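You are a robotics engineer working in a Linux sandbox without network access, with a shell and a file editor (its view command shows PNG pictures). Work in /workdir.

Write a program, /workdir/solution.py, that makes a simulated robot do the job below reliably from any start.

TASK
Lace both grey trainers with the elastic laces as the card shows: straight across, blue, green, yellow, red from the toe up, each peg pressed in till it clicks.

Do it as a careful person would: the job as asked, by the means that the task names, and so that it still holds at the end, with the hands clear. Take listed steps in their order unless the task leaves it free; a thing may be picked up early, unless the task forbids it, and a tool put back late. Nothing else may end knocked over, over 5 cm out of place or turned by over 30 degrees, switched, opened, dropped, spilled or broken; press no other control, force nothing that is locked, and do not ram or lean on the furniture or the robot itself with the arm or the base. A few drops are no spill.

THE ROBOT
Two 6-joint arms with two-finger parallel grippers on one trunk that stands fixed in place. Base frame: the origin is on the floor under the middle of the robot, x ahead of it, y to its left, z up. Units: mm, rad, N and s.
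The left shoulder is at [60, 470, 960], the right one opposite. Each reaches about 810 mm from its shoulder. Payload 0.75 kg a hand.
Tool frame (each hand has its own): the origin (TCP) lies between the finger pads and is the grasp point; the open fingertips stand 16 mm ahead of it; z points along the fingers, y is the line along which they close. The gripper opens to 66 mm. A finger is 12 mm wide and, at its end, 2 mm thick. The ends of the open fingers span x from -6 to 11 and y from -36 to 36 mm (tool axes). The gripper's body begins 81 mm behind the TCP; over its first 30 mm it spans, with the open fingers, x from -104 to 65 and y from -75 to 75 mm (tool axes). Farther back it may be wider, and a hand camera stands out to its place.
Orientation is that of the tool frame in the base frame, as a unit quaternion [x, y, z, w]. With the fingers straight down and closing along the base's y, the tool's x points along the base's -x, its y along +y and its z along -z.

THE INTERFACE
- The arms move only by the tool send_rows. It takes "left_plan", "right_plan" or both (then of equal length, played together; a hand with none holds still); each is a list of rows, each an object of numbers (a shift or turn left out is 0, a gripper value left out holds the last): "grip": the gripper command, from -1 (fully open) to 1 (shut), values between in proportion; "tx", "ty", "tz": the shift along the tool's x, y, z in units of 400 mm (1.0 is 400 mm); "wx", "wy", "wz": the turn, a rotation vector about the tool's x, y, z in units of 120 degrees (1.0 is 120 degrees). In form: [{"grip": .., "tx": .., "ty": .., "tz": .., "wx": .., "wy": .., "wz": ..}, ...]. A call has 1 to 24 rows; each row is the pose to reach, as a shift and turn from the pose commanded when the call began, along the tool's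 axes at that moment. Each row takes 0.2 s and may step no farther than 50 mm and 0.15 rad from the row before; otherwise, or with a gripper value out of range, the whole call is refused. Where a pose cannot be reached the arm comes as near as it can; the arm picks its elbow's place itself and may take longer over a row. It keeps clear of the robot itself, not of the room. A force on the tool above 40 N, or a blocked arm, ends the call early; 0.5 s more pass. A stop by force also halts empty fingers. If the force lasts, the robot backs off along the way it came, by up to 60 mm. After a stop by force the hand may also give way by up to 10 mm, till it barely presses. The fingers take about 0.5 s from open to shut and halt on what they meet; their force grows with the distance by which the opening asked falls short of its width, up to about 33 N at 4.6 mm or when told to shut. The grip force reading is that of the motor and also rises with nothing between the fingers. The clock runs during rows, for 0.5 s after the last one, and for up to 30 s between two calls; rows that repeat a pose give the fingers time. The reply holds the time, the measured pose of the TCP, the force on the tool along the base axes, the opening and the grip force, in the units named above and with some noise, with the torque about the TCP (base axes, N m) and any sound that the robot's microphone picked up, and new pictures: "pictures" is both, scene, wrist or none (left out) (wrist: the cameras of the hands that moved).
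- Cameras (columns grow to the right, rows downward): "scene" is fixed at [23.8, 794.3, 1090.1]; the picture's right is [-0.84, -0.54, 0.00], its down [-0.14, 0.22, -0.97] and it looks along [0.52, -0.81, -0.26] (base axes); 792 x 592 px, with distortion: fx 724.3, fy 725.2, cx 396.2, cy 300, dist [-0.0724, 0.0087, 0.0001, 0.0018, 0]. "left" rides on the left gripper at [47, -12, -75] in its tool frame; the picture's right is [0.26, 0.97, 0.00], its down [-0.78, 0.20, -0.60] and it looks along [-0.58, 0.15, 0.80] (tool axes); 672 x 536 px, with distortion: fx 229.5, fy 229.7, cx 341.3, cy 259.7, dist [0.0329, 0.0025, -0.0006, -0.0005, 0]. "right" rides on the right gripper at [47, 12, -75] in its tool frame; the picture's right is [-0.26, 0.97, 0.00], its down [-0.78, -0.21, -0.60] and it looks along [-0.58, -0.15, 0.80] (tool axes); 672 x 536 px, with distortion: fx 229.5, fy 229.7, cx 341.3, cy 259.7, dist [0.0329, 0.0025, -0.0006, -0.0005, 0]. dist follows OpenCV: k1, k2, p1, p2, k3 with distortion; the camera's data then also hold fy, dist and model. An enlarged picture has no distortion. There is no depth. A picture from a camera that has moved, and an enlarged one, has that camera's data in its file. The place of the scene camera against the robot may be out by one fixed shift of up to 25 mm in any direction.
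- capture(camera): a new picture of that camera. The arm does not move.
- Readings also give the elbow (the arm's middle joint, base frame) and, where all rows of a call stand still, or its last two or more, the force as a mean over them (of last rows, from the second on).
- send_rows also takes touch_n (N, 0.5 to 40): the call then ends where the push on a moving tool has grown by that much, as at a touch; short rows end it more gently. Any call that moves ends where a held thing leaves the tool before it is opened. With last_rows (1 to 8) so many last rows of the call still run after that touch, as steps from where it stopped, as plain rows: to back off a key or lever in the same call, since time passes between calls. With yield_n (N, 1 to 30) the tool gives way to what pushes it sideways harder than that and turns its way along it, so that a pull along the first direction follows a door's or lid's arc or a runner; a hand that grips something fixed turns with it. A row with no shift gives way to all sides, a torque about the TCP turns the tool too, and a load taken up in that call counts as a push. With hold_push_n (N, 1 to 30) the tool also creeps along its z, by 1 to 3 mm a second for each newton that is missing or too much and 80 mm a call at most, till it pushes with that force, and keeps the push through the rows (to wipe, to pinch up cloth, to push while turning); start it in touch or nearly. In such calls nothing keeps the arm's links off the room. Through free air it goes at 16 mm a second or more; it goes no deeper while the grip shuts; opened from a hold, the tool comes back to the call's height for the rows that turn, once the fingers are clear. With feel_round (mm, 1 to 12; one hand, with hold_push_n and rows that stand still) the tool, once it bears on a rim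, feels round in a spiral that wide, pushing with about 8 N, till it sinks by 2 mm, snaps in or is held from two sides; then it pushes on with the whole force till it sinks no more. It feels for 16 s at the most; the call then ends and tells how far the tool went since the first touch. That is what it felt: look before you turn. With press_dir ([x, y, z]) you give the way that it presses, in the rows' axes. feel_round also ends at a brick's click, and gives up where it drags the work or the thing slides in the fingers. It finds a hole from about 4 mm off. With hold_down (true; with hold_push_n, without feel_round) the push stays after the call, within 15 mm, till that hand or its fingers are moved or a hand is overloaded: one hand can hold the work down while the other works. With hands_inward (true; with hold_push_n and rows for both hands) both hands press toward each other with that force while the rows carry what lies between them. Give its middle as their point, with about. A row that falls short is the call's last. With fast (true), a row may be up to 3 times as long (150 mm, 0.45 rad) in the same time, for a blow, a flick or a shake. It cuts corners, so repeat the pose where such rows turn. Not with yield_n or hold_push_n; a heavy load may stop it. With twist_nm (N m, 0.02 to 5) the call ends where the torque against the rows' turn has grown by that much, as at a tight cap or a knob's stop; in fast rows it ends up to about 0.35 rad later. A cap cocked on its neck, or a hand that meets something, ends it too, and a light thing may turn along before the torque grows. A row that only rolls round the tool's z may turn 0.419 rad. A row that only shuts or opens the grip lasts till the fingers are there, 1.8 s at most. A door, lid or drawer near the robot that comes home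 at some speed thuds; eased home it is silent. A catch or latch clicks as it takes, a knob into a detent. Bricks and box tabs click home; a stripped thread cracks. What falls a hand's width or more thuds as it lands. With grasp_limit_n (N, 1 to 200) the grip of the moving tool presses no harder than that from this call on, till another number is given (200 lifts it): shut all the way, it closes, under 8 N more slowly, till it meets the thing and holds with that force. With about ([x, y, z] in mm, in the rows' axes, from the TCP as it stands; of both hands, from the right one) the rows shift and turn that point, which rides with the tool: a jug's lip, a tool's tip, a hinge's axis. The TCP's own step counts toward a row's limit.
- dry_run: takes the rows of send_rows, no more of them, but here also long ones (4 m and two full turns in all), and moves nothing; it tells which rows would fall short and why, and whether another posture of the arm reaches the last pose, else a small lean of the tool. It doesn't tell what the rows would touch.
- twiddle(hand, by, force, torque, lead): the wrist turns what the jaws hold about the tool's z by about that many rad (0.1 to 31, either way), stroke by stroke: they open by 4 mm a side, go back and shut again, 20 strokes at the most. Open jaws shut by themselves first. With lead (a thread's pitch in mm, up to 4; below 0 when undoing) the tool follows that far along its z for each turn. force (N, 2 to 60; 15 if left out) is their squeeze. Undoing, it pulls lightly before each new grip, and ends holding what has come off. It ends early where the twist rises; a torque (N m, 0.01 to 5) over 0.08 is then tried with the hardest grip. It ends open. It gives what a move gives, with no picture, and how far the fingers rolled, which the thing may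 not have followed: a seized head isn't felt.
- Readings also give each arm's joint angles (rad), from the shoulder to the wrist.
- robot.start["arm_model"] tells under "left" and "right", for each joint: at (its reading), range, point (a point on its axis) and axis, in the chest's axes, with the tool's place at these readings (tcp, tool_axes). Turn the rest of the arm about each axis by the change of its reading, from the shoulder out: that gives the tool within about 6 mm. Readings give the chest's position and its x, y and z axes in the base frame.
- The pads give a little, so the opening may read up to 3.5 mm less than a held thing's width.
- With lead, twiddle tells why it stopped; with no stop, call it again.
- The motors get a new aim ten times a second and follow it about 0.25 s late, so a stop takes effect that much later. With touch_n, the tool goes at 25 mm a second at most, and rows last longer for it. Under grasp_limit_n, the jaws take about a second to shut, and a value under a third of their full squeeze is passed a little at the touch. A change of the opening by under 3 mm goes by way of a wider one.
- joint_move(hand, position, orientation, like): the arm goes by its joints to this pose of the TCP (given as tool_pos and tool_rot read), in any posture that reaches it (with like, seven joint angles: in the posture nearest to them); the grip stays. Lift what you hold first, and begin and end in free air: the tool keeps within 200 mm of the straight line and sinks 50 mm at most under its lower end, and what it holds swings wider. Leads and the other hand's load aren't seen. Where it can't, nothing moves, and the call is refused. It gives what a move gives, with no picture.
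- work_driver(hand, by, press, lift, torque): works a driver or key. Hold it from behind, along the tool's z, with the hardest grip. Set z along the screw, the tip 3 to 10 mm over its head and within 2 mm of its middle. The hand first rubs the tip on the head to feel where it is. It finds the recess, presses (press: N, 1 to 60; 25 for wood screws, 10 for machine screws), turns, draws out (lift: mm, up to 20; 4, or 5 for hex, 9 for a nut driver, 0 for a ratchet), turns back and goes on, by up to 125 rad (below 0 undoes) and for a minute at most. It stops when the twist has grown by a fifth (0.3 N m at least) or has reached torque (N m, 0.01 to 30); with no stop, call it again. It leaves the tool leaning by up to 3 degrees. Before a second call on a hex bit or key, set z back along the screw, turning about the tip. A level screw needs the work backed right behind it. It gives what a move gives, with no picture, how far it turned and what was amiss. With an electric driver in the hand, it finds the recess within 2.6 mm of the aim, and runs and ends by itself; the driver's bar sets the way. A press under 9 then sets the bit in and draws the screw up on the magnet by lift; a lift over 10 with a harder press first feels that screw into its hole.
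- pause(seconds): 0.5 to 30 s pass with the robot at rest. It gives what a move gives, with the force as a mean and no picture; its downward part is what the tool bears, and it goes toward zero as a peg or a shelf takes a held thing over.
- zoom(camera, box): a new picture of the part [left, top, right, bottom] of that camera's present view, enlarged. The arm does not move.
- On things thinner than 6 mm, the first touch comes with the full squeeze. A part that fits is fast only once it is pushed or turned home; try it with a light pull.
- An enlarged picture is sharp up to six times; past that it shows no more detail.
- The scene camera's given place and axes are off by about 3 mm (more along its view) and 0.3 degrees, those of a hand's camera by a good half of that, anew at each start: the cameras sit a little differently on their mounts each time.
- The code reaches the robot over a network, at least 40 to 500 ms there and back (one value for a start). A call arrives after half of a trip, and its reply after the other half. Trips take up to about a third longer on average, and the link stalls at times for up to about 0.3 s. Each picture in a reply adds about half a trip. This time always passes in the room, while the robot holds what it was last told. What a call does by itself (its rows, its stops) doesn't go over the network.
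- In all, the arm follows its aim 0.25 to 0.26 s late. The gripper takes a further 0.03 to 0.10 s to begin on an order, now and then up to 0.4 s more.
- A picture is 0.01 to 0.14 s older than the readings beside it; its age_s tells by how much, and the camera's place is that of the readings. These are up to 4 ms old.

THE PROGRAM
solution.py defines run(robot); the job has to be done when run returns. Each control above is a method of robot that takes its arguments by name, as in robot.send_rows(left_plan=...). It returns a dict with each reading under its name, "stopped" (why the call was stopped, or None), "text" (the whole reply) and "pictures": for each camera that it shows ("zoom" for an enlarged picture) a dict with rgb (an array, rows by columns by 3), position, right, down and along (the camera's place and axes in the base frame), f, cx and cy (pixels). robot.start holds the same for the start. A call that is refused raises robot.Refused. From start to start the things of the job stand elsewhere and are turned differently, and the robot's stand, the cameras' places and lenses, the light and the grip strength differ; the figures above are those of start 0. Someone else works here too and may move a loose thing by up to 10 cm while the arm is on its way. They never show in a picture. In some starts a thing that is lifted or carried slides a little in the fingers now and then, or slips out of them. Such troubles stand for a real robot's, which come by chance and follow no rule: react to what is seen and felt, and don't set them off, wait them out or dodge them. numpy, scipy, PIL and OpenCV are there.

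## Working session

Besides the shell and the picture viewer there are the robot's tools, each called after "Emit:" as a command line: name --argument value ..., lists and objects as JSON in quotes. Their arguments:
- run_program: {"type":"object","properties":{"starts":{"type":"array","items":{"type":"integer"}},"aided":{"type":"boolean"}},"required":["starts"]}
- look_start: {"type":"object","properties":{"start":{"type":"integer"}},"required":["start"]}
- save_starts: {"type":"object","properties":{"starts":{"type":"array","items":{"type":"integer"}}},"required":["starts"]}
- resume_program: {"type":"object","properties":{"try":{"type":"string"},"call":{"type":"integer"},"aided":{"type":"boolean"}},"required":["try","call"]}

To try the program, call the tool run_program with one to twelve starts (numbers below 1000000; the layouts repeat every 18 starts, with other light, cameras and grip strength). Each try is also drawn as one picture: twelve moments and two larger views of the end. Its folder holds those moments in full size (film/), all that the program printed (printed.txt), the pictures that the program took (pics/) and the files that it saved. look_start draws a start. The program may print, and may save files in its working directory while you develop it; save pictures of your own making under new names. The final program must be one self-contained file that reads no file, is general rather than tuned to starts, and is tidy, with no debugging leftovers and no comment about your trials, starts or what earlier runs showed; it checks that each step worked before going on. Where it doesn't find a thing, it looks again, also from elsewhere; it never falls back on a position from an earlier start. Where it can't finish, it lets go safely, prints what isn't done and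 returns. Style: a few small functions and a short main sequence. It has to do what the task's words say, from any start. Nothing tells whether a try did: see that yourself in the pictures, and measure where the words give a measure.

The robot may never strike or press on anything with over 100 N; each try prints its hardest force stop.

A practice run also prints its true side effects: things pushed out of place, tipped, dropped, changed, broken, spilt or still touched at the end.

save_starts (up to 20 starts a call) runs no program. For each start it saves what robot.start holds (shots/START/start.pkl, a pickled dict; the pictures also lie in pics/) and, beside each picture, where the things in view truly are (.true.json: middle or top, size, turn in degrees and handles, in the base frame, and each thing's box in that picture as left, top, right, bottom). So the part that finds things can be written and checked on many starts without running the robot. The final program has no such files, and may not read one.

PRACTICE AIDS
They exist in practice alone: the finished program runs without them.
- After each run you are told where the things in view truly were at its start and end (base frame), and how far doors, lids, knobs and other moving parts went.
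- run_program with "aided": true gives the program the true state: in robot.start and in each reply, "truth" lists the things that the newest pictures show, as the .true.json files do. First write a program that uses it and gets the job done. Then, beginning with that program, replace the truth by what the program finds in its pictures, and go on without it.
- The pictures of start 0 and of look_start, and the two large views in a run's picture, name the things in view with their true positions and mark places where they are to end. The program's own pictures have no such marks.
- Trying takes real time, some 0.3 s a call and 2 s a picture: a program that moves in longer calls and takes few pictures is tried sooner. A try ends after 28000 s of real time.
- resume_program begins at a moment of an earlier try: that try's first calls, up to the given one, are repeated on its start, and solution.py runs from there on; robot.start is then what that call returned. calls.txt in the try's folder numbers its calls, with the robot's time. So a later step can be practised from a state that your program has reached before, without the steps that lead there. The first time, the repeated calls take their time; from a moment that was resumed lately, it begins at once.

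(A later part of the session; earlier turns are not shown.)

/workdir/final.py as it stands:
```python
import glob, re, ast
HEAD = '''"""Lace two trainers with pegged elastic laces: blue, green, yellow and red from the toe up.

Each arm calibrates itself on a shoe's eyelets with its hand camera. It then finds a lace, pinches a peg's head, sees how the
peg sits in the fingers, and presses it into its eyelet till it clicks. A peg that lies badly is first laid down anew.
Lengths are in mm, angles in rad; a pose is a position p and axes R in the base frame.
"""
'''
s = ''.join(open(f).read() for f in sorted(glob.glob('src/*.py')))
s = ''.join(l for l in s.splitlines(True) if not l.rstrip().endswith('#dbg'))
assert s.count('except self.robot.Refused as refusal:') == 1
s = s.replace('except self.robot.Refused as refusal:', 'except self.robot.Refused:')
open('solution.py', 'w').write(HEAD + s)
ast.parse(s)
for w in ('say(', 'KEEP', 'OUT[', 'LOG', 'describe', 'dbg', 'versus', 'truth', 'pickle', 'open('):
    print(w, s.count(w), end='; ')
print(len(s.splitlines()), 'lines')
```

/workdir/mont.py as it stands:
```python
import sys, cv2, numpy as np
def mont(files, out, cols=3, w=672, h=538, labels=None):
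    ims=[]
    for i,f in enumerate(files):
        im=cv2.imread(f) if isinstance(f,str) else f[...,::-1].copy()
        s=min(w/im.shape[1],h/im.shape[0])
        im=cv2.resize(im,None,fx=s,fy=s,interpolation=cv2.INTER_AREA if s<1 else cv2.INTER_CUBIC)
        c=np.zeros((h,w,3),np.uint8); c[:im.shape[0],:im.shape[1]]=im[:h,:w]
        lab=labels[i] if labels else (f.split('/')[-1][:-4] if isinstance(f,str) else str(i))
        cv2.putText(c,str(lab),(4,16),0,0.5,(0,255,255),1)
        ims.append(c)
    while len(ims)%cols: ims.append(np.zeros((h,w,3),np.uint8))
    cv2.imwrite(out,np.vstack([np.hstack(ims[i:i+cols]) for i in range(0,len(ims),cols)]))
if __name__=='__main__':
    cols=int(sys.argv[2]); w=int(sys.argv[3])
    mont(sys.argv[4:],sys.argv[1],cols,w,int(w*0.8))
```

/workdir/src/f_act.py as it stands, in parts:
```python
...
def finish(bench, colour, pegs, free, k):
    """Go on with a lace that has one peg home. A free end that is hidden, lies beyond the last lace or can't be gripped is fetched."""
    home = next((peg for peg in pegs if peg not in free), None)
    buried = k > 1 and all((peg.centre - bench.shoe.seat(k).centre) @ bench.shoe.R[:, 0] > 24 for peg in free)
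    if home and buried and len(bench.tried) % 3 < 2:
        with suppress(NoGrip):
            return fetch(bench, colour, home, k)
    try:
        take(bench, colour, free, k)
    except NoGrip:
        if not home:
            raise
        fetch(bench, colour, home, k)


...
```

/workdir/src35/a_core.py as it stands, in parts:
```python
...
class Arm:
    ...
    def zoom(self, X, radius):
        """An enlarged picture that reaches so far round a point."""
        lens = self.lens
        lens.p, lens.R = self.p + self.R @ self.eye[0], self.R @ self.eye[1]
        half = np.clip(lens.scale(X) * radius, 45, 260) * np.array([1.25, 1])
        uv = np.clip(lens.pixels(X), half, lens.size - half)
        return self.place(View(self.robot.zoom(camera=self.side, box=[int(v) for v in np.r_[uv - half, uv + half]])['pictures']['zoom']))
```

Emit:
resume_program --try "035_start67" --call 1096

```text
start 67: the program ran to its end; ended at 1847 s after 201 calls; force stops 0; side effects: none; picture: runs/037_start67/film.png
truly, at the start (base frame, mm): blue elastic lace middle [539.0, 230.0, 744.0]; blue lace peg middle [526.0, 255.0, 746.0], turned -51.0 degrees; blue lace peg middle [558.0, 209.0, 746.0], turned 120.0 degrees; blue elastic lace middle [394.0, -192.0, 756.0]; blue lace peg middle [417.0, -176.0, 758.0], turned -135.0 degrees; blue lace peg middle [377.0, -212.0, 746.0], turned 38.0 degrees; green elastic lace middle [580.0, 282.0, 747.0]; green lace peg middle [550.0, 289.0, 746.0], turned -13.0 degrees; green lace peg middle [609.0, 288.0, 746.0], turned -169.0 degrees; green elastic lace middle [598.0, -215.0, 746.0]; green lace peg middle [624.0, -198.0, 746.0], turned -140.0 degrees; green lace peg middle [581.0, -240.0, 746.0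], turned 52.0 degrees; yellow elastic lace middle [351.0, 373.0, 747.0]; yellow lace peg middle [330.0, 348.0, 746.0], turned 40.0 degrees; yellow lace peg middle [377.0, 392.0, 746.0], turned -137.0 degrees; yellow elastic lace middle [452.0, -175.0, 757.0]
truly, at the end (base frame, mm): blue elastic lace middle [498.0, 138.0, 818.0]; blue lace peg middle [504.0, 113.0, 814.0], turned 108.0 degrees; blue lace peg middle [500.0, 164.0, 814.0], turned -93.0 degrees; blue elastic lace middle [523.0, -21.0, 818.0]; blue lace peg middle [528.0, -47.0, 814.0], turned 101.0 degrees; blue lace peg middle [526.0, 5.0, 814.0], turned -100.0 degrees; green elastic lace middle [473.0, 136.0, 827.0]; green lace peg middle [480.0, 109.0, 819.0], turned 106.0 degrees; green lace peg middle [474.0, 164.0, 819.0], turned -93.0 degrees; green elastic lace middle [501.0, -22.0, 826.0]; green lace peg middle [503.0, -50.0, 819.0], turned 115.0 degrees; green lace peg middle [501.0, 6.0, 819.0], turned -72.0 degrees; yellow elastic lace middle [458.0, 135.0, 831.0]; yellow lace peg middle [450.0, 163.0, 824.0], turned -65.0 degrees; yellow lace peg middle [455.0, 105.0, 823.0], turned 94.0 degrees; yellow elastic lace middle [478.0, -22.0, 833.0]
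   shoe [[1, 2, 3, 4, 5, 6, 7], [0, 1, 3, 4, 5, 6, 7]] [-0.6 -0.7] 1.2 [0.4 0.3 0.2 0.3 0.3 0.1 0.8 0.  0.1 0.2 0.3 0.2 0.4 0.4]
1706 #31  see red ['(-36 -33 13|-0.1 0.4 -0.9|-0.3 0.9 0.5)', '(-4 13 14|0.5 0.2 -0.8|-0.7 -0.4 -0.6)'] 2
1706 #31   seated 7 True [ 0.7 -0.4 -0.4] 6.0
1706 #31   plan 0 0.0 0.0 roll -50 slant 5 flip 1 lean 32
1706 #31  take 6 True roll -50 slant 5 flip 1 lean 32 left
1713 #32   track [0.6 0.3 0.4] 32
1719 #32   at [-1.  -0.  -1.4] 2 width 2.4
1719 #32  FAILED the grip missed the peg
1732 #34   shoe [[2, 3, 4, 5, 6, 7], [0, 1, 2, 3, 4, 5, 6, 7]] [ 3.4 -1.2] -1.9 [0.2 0.  0.6 0.2 0.1 0.6 0.2 0.1 0.2 0.1 0.6 0.2 0.  0.4]
1732 #34  see red ['(-36 -33 12|-0.1 0.5 -0.9|-0.2 0.9 0.5)', '(1 13 9|-0.3 -0.2 -0.9|-0.8 -0.5 0.4)'] 2
1732 #34   seated 7 True [ 0.5 -0.4 -0.2] 5.0
1732 #34  fetch 6 0.8 roll -171 slant 60 flip 1 lean 32 left
1738 #35   track [ 0.2  0.4 -0.4] 33
1742 #35   at [ 0.  -1.  -0.7] 0 width 2.2
1765 #46   shoe [[0, 1, 2, 3, 4, 5, 6, 7], [2, 3, 4, 5, 6]] [-2.6 -2.3] 1.4 [0.3 0.1 0.2 0.1 0.5 0.3 0.2 0.4 0.4 0.3 0.5 0.2 0.2]
1765 #46  see red ['(2 4 20|-0.1 -0.6 -0.8|-1.0 -0.0 0.1)', '(-36 -32 12|-0.1 0.3 -0.9|-0.2 0.9 0.3)'] 4
1765 #46   seated 7 True [ 0.7 -0.3  0.1] 15.0
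1765 #46  fetch 6 2.0 roll -168 slant 47 flip 0 lean 30 left
1772 #47   track [ 0.4 -0.5  0.2] 11
1778 #47   at [-0.4 -0.4 -0.7] 0 width 2.0
1800 #58   shoe [[1, 2, 3, 4, 5, 6, 7], [2, 3, 4, 5]] [-1.6 -2.3] 1.9 [0.2 0.3 0.1 0.3 0.1 0.1 0.3 0.2 0.3 0.7 0.2]
1800 #58  see red ['(3 3 19|-0.2 -0.3 -0.9|-1.0 0.0 0.2)', '(-36 -33 13|-0.1 0.4 -0.9|-0.2 0.9 0.4)'] 3
1800 #58   seated 7 True [ 0.9 -0.3 -0.5] 8.0
1800 #58   plan 0 0.0 0.0 roll -50 slant 5 flip 1 lean 26
1800 #58  take 6 True roll -50 slant 5 flip 1 lean 26 left
1808 #59   track [-0.1  0.3 -0. ] 18
1813 #59   at [ 0.4 -0.3  0.1] 0 width 10.4
1819 #60   held [ 3.4 -0.2 14.5] was [ 3.3 14.5] [-1. -5.  6.] 5 10.4 
1819 #60   shoe [[6]] [-0.2 -0.2] 0.0 [0.]
1819 #60   seat 6 [0. 0.] 0.3
1832 #60   press 11 [[-0.5 -0.4 11.2] 4 [-0.1 -0.3 7.6] [-0.1 -0.0 6.0] [0.1 -0.0 5.8] [0.2 0.0 4.6] [0.1 -0.2 2.2] [0.3 -0.3 -0.5]] [-2. -3. 13.] True
1842 #62   shoe [[1, 2, 3, 4, 5, 6, 7], [0, 1, 2, 3, 4, 5, 6, 7]] [ 0.4 -0. ] 0.1 [0.3 0.4 0.2 0.2 0.2 0.3 0.1 0.2 0.1 0.1 0.2 0.5 0.1 0.1 0.8]
1842 #62  see red ['(-37 32 13|-0.1 -0.3 -0.9|0.3 -0.9 0.3)', '(-36 -33 13|-0.1 0.4 -0.9|-0.2 0.9 0.4)'] 3
1842 #62   seated 6 True [ 0.1  0.2 -0. ] 4.0
1842 #62   seated 7 True [ 1.1 -0.4 -0.9] 8.0
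1842 #62 LACE True clicks 1
```

```bash
cd /workdir; cat runs/037_start67/log.txt | cut -c1-220; ls runs | tail -5; ls runs/037_start67/pics | head -80; cat seq2.py
```

```text
1612 #2 gains [100.  100.  103.1]
1615 #3   shoe [[0, 1, 2, 3, 4, 5, 6, 7]] [-4.9  4.4] 1.3 [0.5 0.8 0.5 0.6 0.3 0.5 0.1 1.5]
1615 #3   shoe [[0, 1, 2, 3, 4, 5, 6]] [-0.  0.] 0.1 [0.1 0.2 0.  0.3 0.1 0.3 0.1]
1620 #5   shoe [[0, 1, 2, 3, 4, 5, 6], [1, 2, 3, 4, 5, 6]] [-0.3 -0.4] -0.0 [0.3 0.2 0.4 0.2 0.7 0.4 0.3 0.3 0.3 0.5 0.2 0.2 0.2]
1620 #5  see red ['(-35 -33 12|-0.2 0.5 -0.8|0.7 0.7 0.2)'] 2
1627 #7   shoe [[0, 1, 2, 3, 4, 5], [1, 2, 3, 4, 5, 7]] [ 0.2 -0. ] 0.2 [0.1 0.2 0.  0.3 0.2 0.5 0.2 0.1 0.5 0.9 0.3 0.7]
1627 #7  see red ['(-35 -33 12|-0.2 0.4 -0.9|0.7 0.7 0.2)'] 4
1627 #7   seated 7 True [0.5 0.7 0.2] 7.0
1627 #7  fetch 6 0.5 roll 109 slant 57 flip 1 lean 29 left
1633 #8   track [-0.4  0.2 -0.2] 4
1644 #8   at [ 1.8  0.5 -1. ] 5 width 2.2
1670 #19   shoe [[0, 2, 3, 4, 5, 6, 7], [0, 1, 3, 4, 5, 6, 7]] [ 0.  -2.4] 1.0 [0.3 0.3 0.2 0.4 0.2 0.2 0.8 0.  0.2 0.1 0.1 0.3 0.3 0.7]
1670 #19  see red ['(-36 -33 12|-0.1 0.4 -0.9|-0.3 0.9 0.4)', '(-4 15 15|-0.2 -0.3 -0.9|-0.9 -0.4 0.3)'] 3
1670 #19   seated 7 True [ 0.6 -0.3 -0.1] 7.0
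1670 #19  fetch 6 0.2 roll 176 slant 50 flip 0 lean 24 left
1677 #20   track [ 0.1 -0.   0. ] 9
1683 #20   at [-0.3  0.9  0.8] 0 width 2.5
1706 #31   shoe [[1, 2, 3, 4, 5, 6, 7], [0, 1, 3, 4, 5, 6, 7]] [-0.6 -0.7] 1.2 [0.4 0.3 0.2 0.3 0.3 0.1 0.8 0.  0.1 0.2 0.3 0.2 0.4 0.4]
1706 #31  see red ['(-36 -33 13|-0.1 0.4 -0.9|-0.3 0.9 0.5)', '(-4 13 14|0.5 0.2 -0.8|-0.7 -0.4 -0.6)'] 2
1706 #31   seated 7 True [ 0.7 -0.4 -0.4] 6.0
1706 #31   plan 0 0.0 0.0 roll -50 slant 5 flip 1 lean 32
1706 #31  take 6 True roll -50 slant 5 flip 1 lean 32 left
1713 #32   track [0.6 0.3 0.4] 32
1719 #32   at [-1.  -0.  -1.4] 2 width 2.4
1719 #32  FAILED the grip missed the peg
1732 #34   shoe [[2, 3, 4, 5, 6, 7], [0, 1, 2, 3, 4, 5, 6, 7]] [ 3.4 -1.2] -1.9 [0.2 0.  0.6 0.2 0.1 0.6 0.2 0.1 0.2 0.1 0.6 0.2 0.  0.4]
1732 #34  see red ['(-36 -33 12|-0.1 0.5 -0.9|-0.2 0.9 0.5)', '(1 13 9|-0.3 -0.2 -0.9|-0.8 -0.5 0.4)'] 2
1732 #34   seated 7 True [ 0.5 -0.4 -0.2] 5.0
1732 #34  fetch 6 0.8 roll -171 slant 60 flip 1 lean 32 left
1738 #35   track [ 0.2  0.4 -0.4] 33
1742 #35   at [ 0.  -1.  -0.7] 0 width 2.2
1765 #46   shoe [[0, 1, 2, 3, 4, 5, 6, 7], [2, 3, 4, 5, 6]] [-2.6 -2.3] 1.4 [0.3 0.1 0.2 0.1 0.5 0.3 0.2 0.4 0.4 0.3 0.5 0.2 0.2]
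1765 #46  see red ['(2 4 20|-0.1 -0.6 -0.8|-1.0 -0.0 0.1)', '(-36 -32 12|-0.1 0.3 -0.9|-0.2 0.9 0.3)'] 4
1765 #46   seated 7 True [ 0.7 -0.3  0.1] 15.0
1765 #46  fetch 6 2.0 roll -168 slant 47 flip 0 lean 30 left
1772 #47   track [ 0.4 -0.5  0.2] 11
1778 #47   at [-0.4 -0.4 -0.7] 0 width 2.0
1800 #58   shoe [[1, 2, 3, 4, 5, 6, 7], [2, 3, 4, 5]] [-1.6 -2.3] 1.9 [0.2 0.3 0.1 0.3 0.1 0.1 0.3 0.2 0.3 0.7 0.2]
1800 #58  see red ['(3 3 19|-0.2 -0.3 -0.9|-1.0 0.0 0.2)', '(-36 -33 13|-0.1 0.4 -0.9|-0.2 0.9 0.4)'] 3
1800 #58   seated 7 True [ 0.9 -0.3 -0.5] 8.0
1800 #58   plan 0 0.0 0.0 roll -50 slant 5 flip 1 lean 26
1800 #58  take 6 True roll -50 slant 5 flip 1 lean 26 left
1808 #59   track [-0.1  0.3 -0. ] 18
1813 #59   at [ 0.4 -0.3  0.1] 0 width 10.4
1819 #60   held [ 3.4 -0.2 14.5] was [ 3.3 14.5] [-1. -5.  6.] 5 10.4 
1819 #60   shoe [[6]] [-0.2 -0.2] 0.0 [0.]
1819 #60   seat 6 [0. 0.] 0.3
1832 #60   press 11 [[-0.5 -0.4 11.2] 4 [-0.1 -0.3 7.6] [-0.1 -0.0 6.0] [0.1 -0.0 5.8] [0.2 0.0 4.6] [0.1 -0.2 2.2] [0.3 -0.3 -0.5]] [-2. -3. 13.] True
1842 #62   shoe [[1, 2, 3, 4, 5, 6, 7], [0, 1, 2, 3, 4, 5, 6, 7]] [ 0.4 -0. ] 0.1 [0.3 0.4 0.2 0.2 0.2 0.3 0.1 0.2 0.1 0.1 0.2 0.5 0.1 0.1 0.8]
1842 #62  see red ['(-37 32 13|-0.1 -0.3 -0.9|0.3 -0.9 0.3)', '(-36 -33 13|-0.1 0.4 -0.9|-0.2 0.9 0.4)'] 3
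1842 #62   seated 6 True [ 0.1  0.2 -0. ] 4.0
1842 #62   seated 7 True [ 1.1 -0.4 -0.9] 8.0
1842 #62 LACE True clicks 1
035_start74
035_start75
035_start76
035_start77
037_start67
1165_left.json
1165_left.png
1166_right.json
1166_right.png
1169_zoom.json
1169_zoom.png
1171_zoom.json
1171_zoom.png
1173_zoom.json
1173_zoom.png
1177_zoom.json
1177_zoom.png
1179_zoom.json
1179_zoom.png
1182_zoom.json
1182_zoom.png
1184_zoom.json
1184_zoom.png
1187_zoom.json
1187_zoom.png
1199_zoom.json
1199_zoom.png
1201_zoom.json
1201_zoom.png
1203_zoom.json
1203_zoom.png
1205_zoom.json
1205_zoom.png
1207_zoom.json
1207_zoom.png
1209_zoom.json
1209_zoom.png
1211_zoom.json
1211_zoom.png
1213_zoom.json
1213_zoom.png
1215_zoom.json
1215_zoom.png
1220_zoom.json
1220_zoom.png
1222_zoom.json
1222_zoom.png
1225_zoom.json
1225_zoom.png
1232_zoom.json
1232_zoom.png
1234_zoom.json
1234_zoom.png
1236_zoom.json
1236_zoom.png
1238_zoom.json
1238_zoom.png
1240_zoom.json
1240_zoom.png
1242_zoom.json
1242_zoom.png
1244_zoom.json
1244_zoom.png
1246_zoom.json
1246_zoom.png
1248_zoom.json
1248_zoom.png
1254_zoom.json
1254_zoom.png
1256_zoom.json
1256_zoom.png
1259_zoom.json
1259_zoom.png
1270_zoom.json
1270_zoom.png
1272_zoom.json
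1272_zoom.png
1275_zoom.json
1275_zoom.png
1280_zoom.json
1280_zoom.png
1282_zoom.json
1282_zoom.png
1284_zoom.json
1284_zoom.png
import sys,glob,os,numpy as np
from PIL import Image
from mont import mont
run=sys.argv[1]; cols=int(sys.argv[2]); w=int(sys.argv[3]); cs=[int(c) for c in sys.argv[4:]]
Z=[(int(l.split()[0]),float(l.split()[1])) for l in open(f'runs/{run}/calls.txt') if 'zoom' in l]
fs=[f for f in sorted(glob.glob(f'runs/{run}/pics/*.png'),key=lambda f:int(os.path.basename(f).split('_')[0])) if 'zoom' in f]
sel=[(z,f) for z,f in zip(Z,fs) if z[0] in cs]
mont([np.array(Image.open(f).convert('RGB')) for z,f in sel],'v/a.png',cols,w,int(w*.8),[f'{z[1]:.0f}s c{z[0]}' for z,f in sel])
```

```bash
cd /workdir; python3 - <<'EOF'
import glob,os,numpy as np
from PIL import Image
from mont import mont
fs=[f for f in sorted(glob.glob('runs/037_start67/pics/*zoom.png'),key=lambda f:int(os.path.basename(f).split('_')[0]))]
idx=[6,7,8,10,12,14,16,17,18,29,30,31,32,33,44,45,56,57,60,61]
mont([np.array(Image.open(fs[i]).convert('RGB')) for i in idx],'v/a.png',5,380,304,[str(i) for i in idx])
EOF
```

```text
(no output)
```

View /workdir/v/a.png

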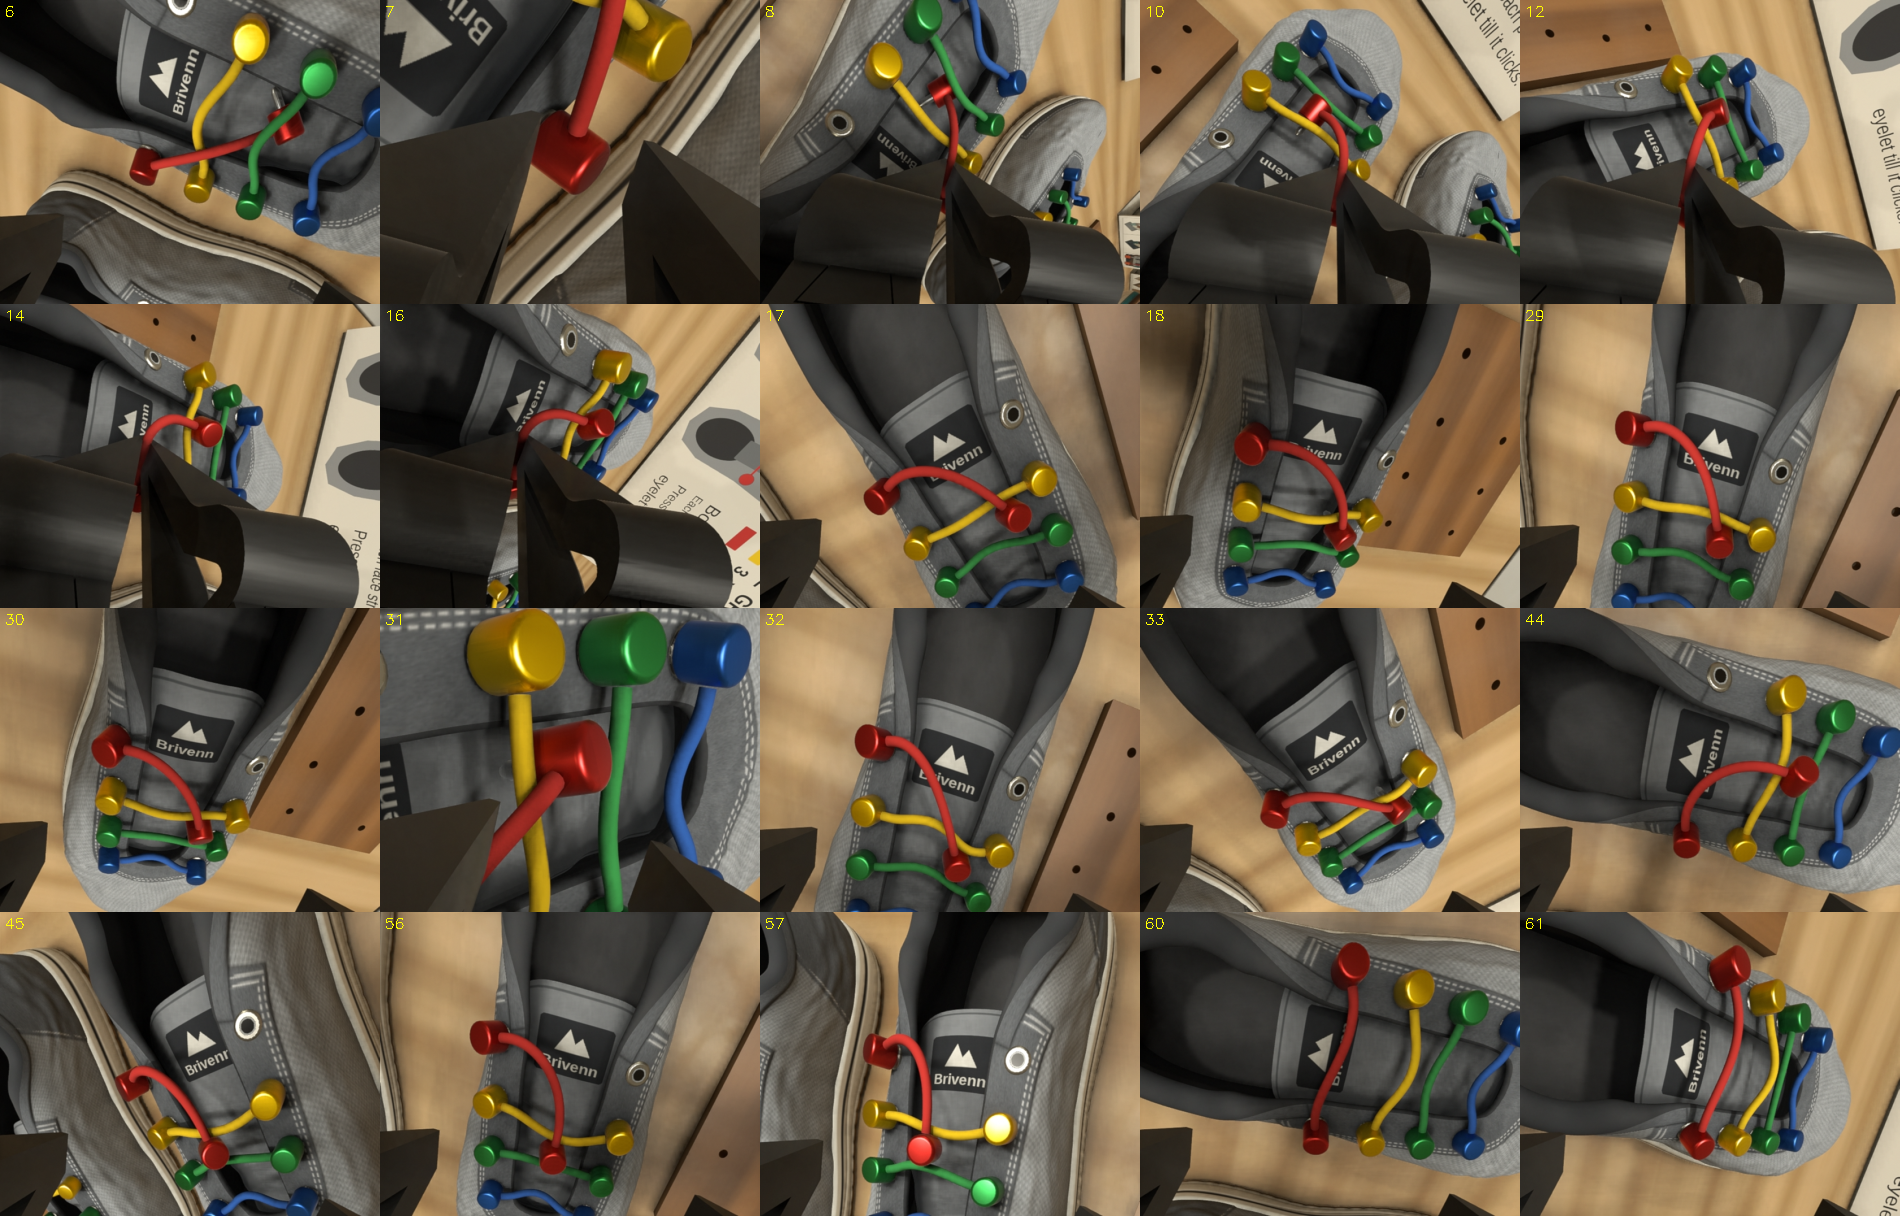

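```bash
cd /workdir; python3 - <<'EOF'
s=open('src/f_act.py').read()
old="    if home and buried and len(bench.tried) % 3 < 2:\n"
assert s.count(old)==1
s=s.replace(old,"    if home and buried and len(bench.tried) % 3 == 0:\n")
open('src/f_act.py','w').write(s)
EOF
python3 ends.py 035; cat ends.py
```

```text
import sys,glob,os,numpy as np
from PIL import Image
from mont import mont
import json
run=sys.argv[1]; ims=[];lab=[]
for d in sorted(glob.glob(f'runs/{run}_start*'),key=lambda f:int(f.split('start')[1])):
    fs=sorted(glob.glob(d+'/pics/*.png'),key=lambda f:int(os.path.basename(f).split('_')[0]))
    for f in (fs[-4],fs[-2]): ims.append(np.array(Image.open(f).convert('RGB'))); lab.append(d.split('start')[1])
mont(ims,'v/a.png',6,320,256,lab)
```

View /workdir/v/a.png

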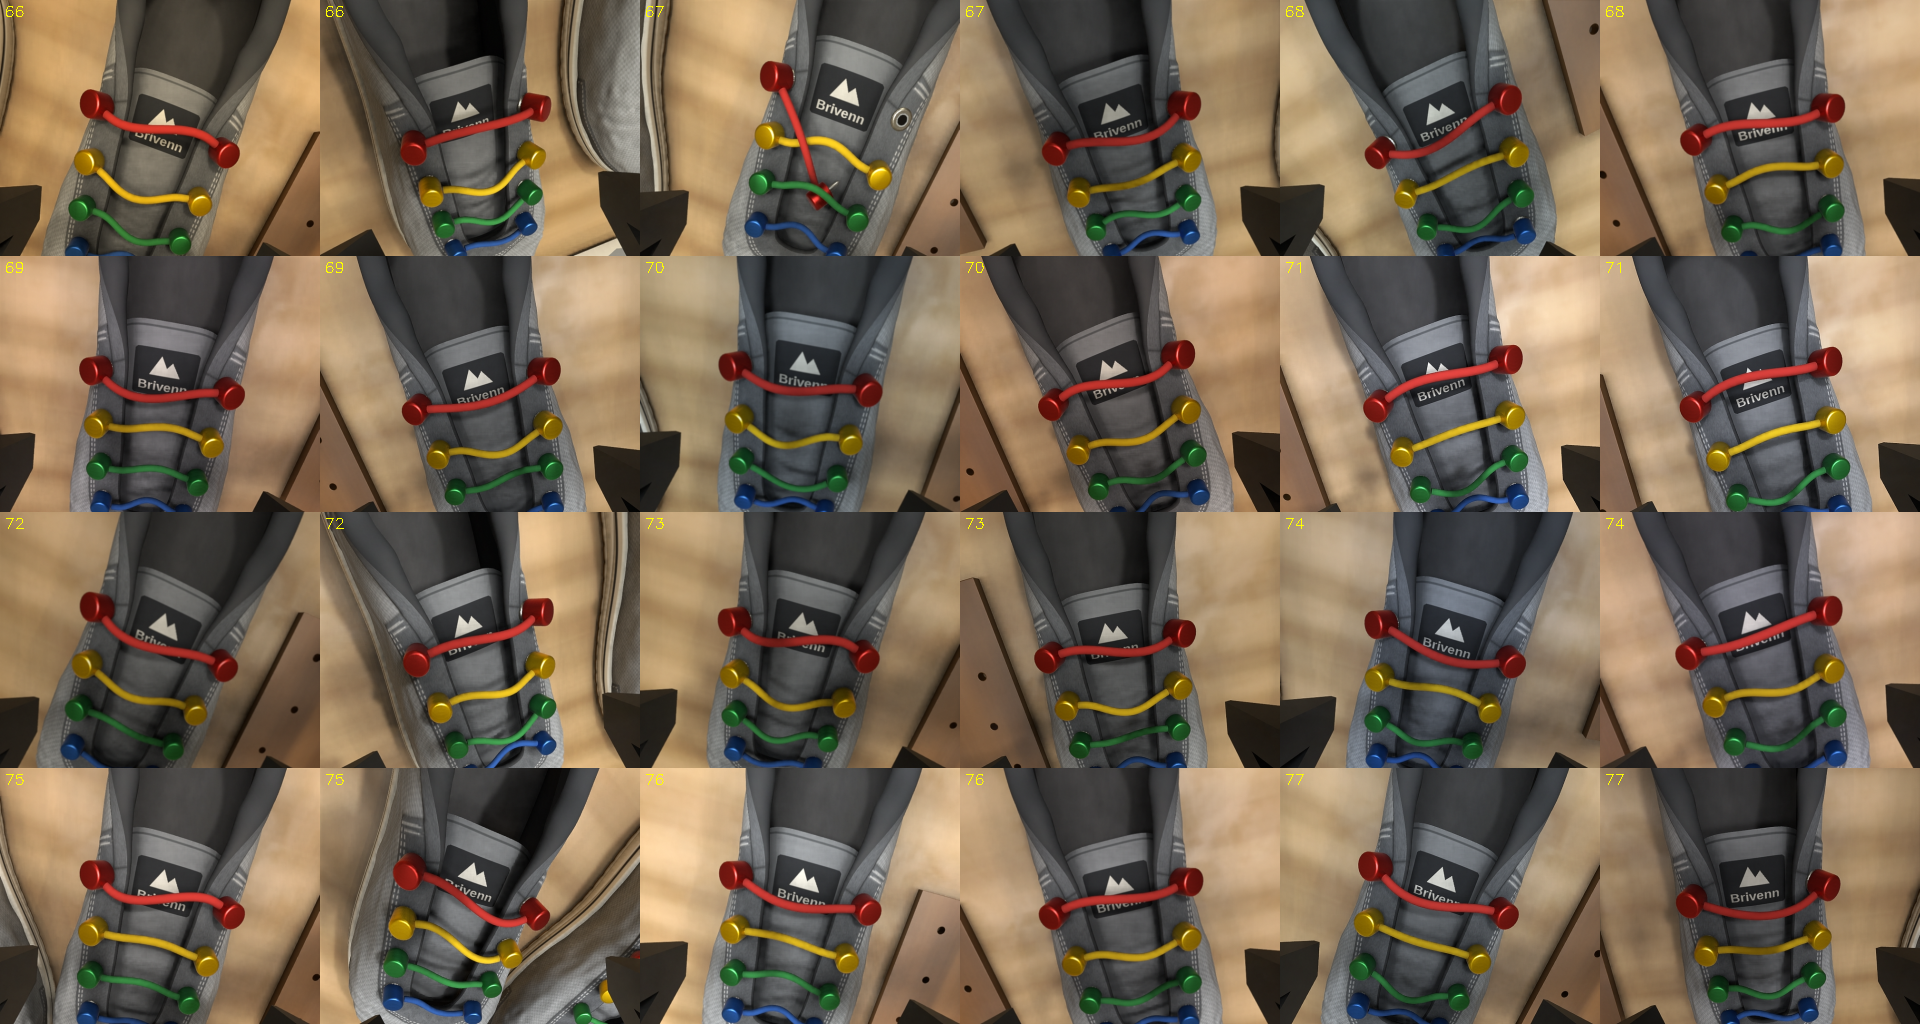

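```bash
cd /workdir; python3 final.py; cp solution.py final38.py; cp -r src src38; python3 -m pyflakes solution.py 2>&1 | head; grep -n "#" solution.py | head -20
```

```text
say( 0; KEEP 0; OUT[ 0; LOG 0; describe 0; dbg 0; versus 0; truth 0; pickle 0; open( 0; 1520 lines
python3.13: No module named pyflakes
319:# A lace's length between the middles of its pegs' heads; the tints at which its colour begins and is certain.
322:# A peg: half its head's length, the head's radius and that of its rounded top edge, and how far the pin reaches from its middle.
576:# A left shoe's eyelets, pair by pair from the toe, outer one first (x to the toe, y to the left), and their axes.
583:# Cross-sections of a shoe from heel to toe: place, half width, and height against the middle of the eyelets.
```

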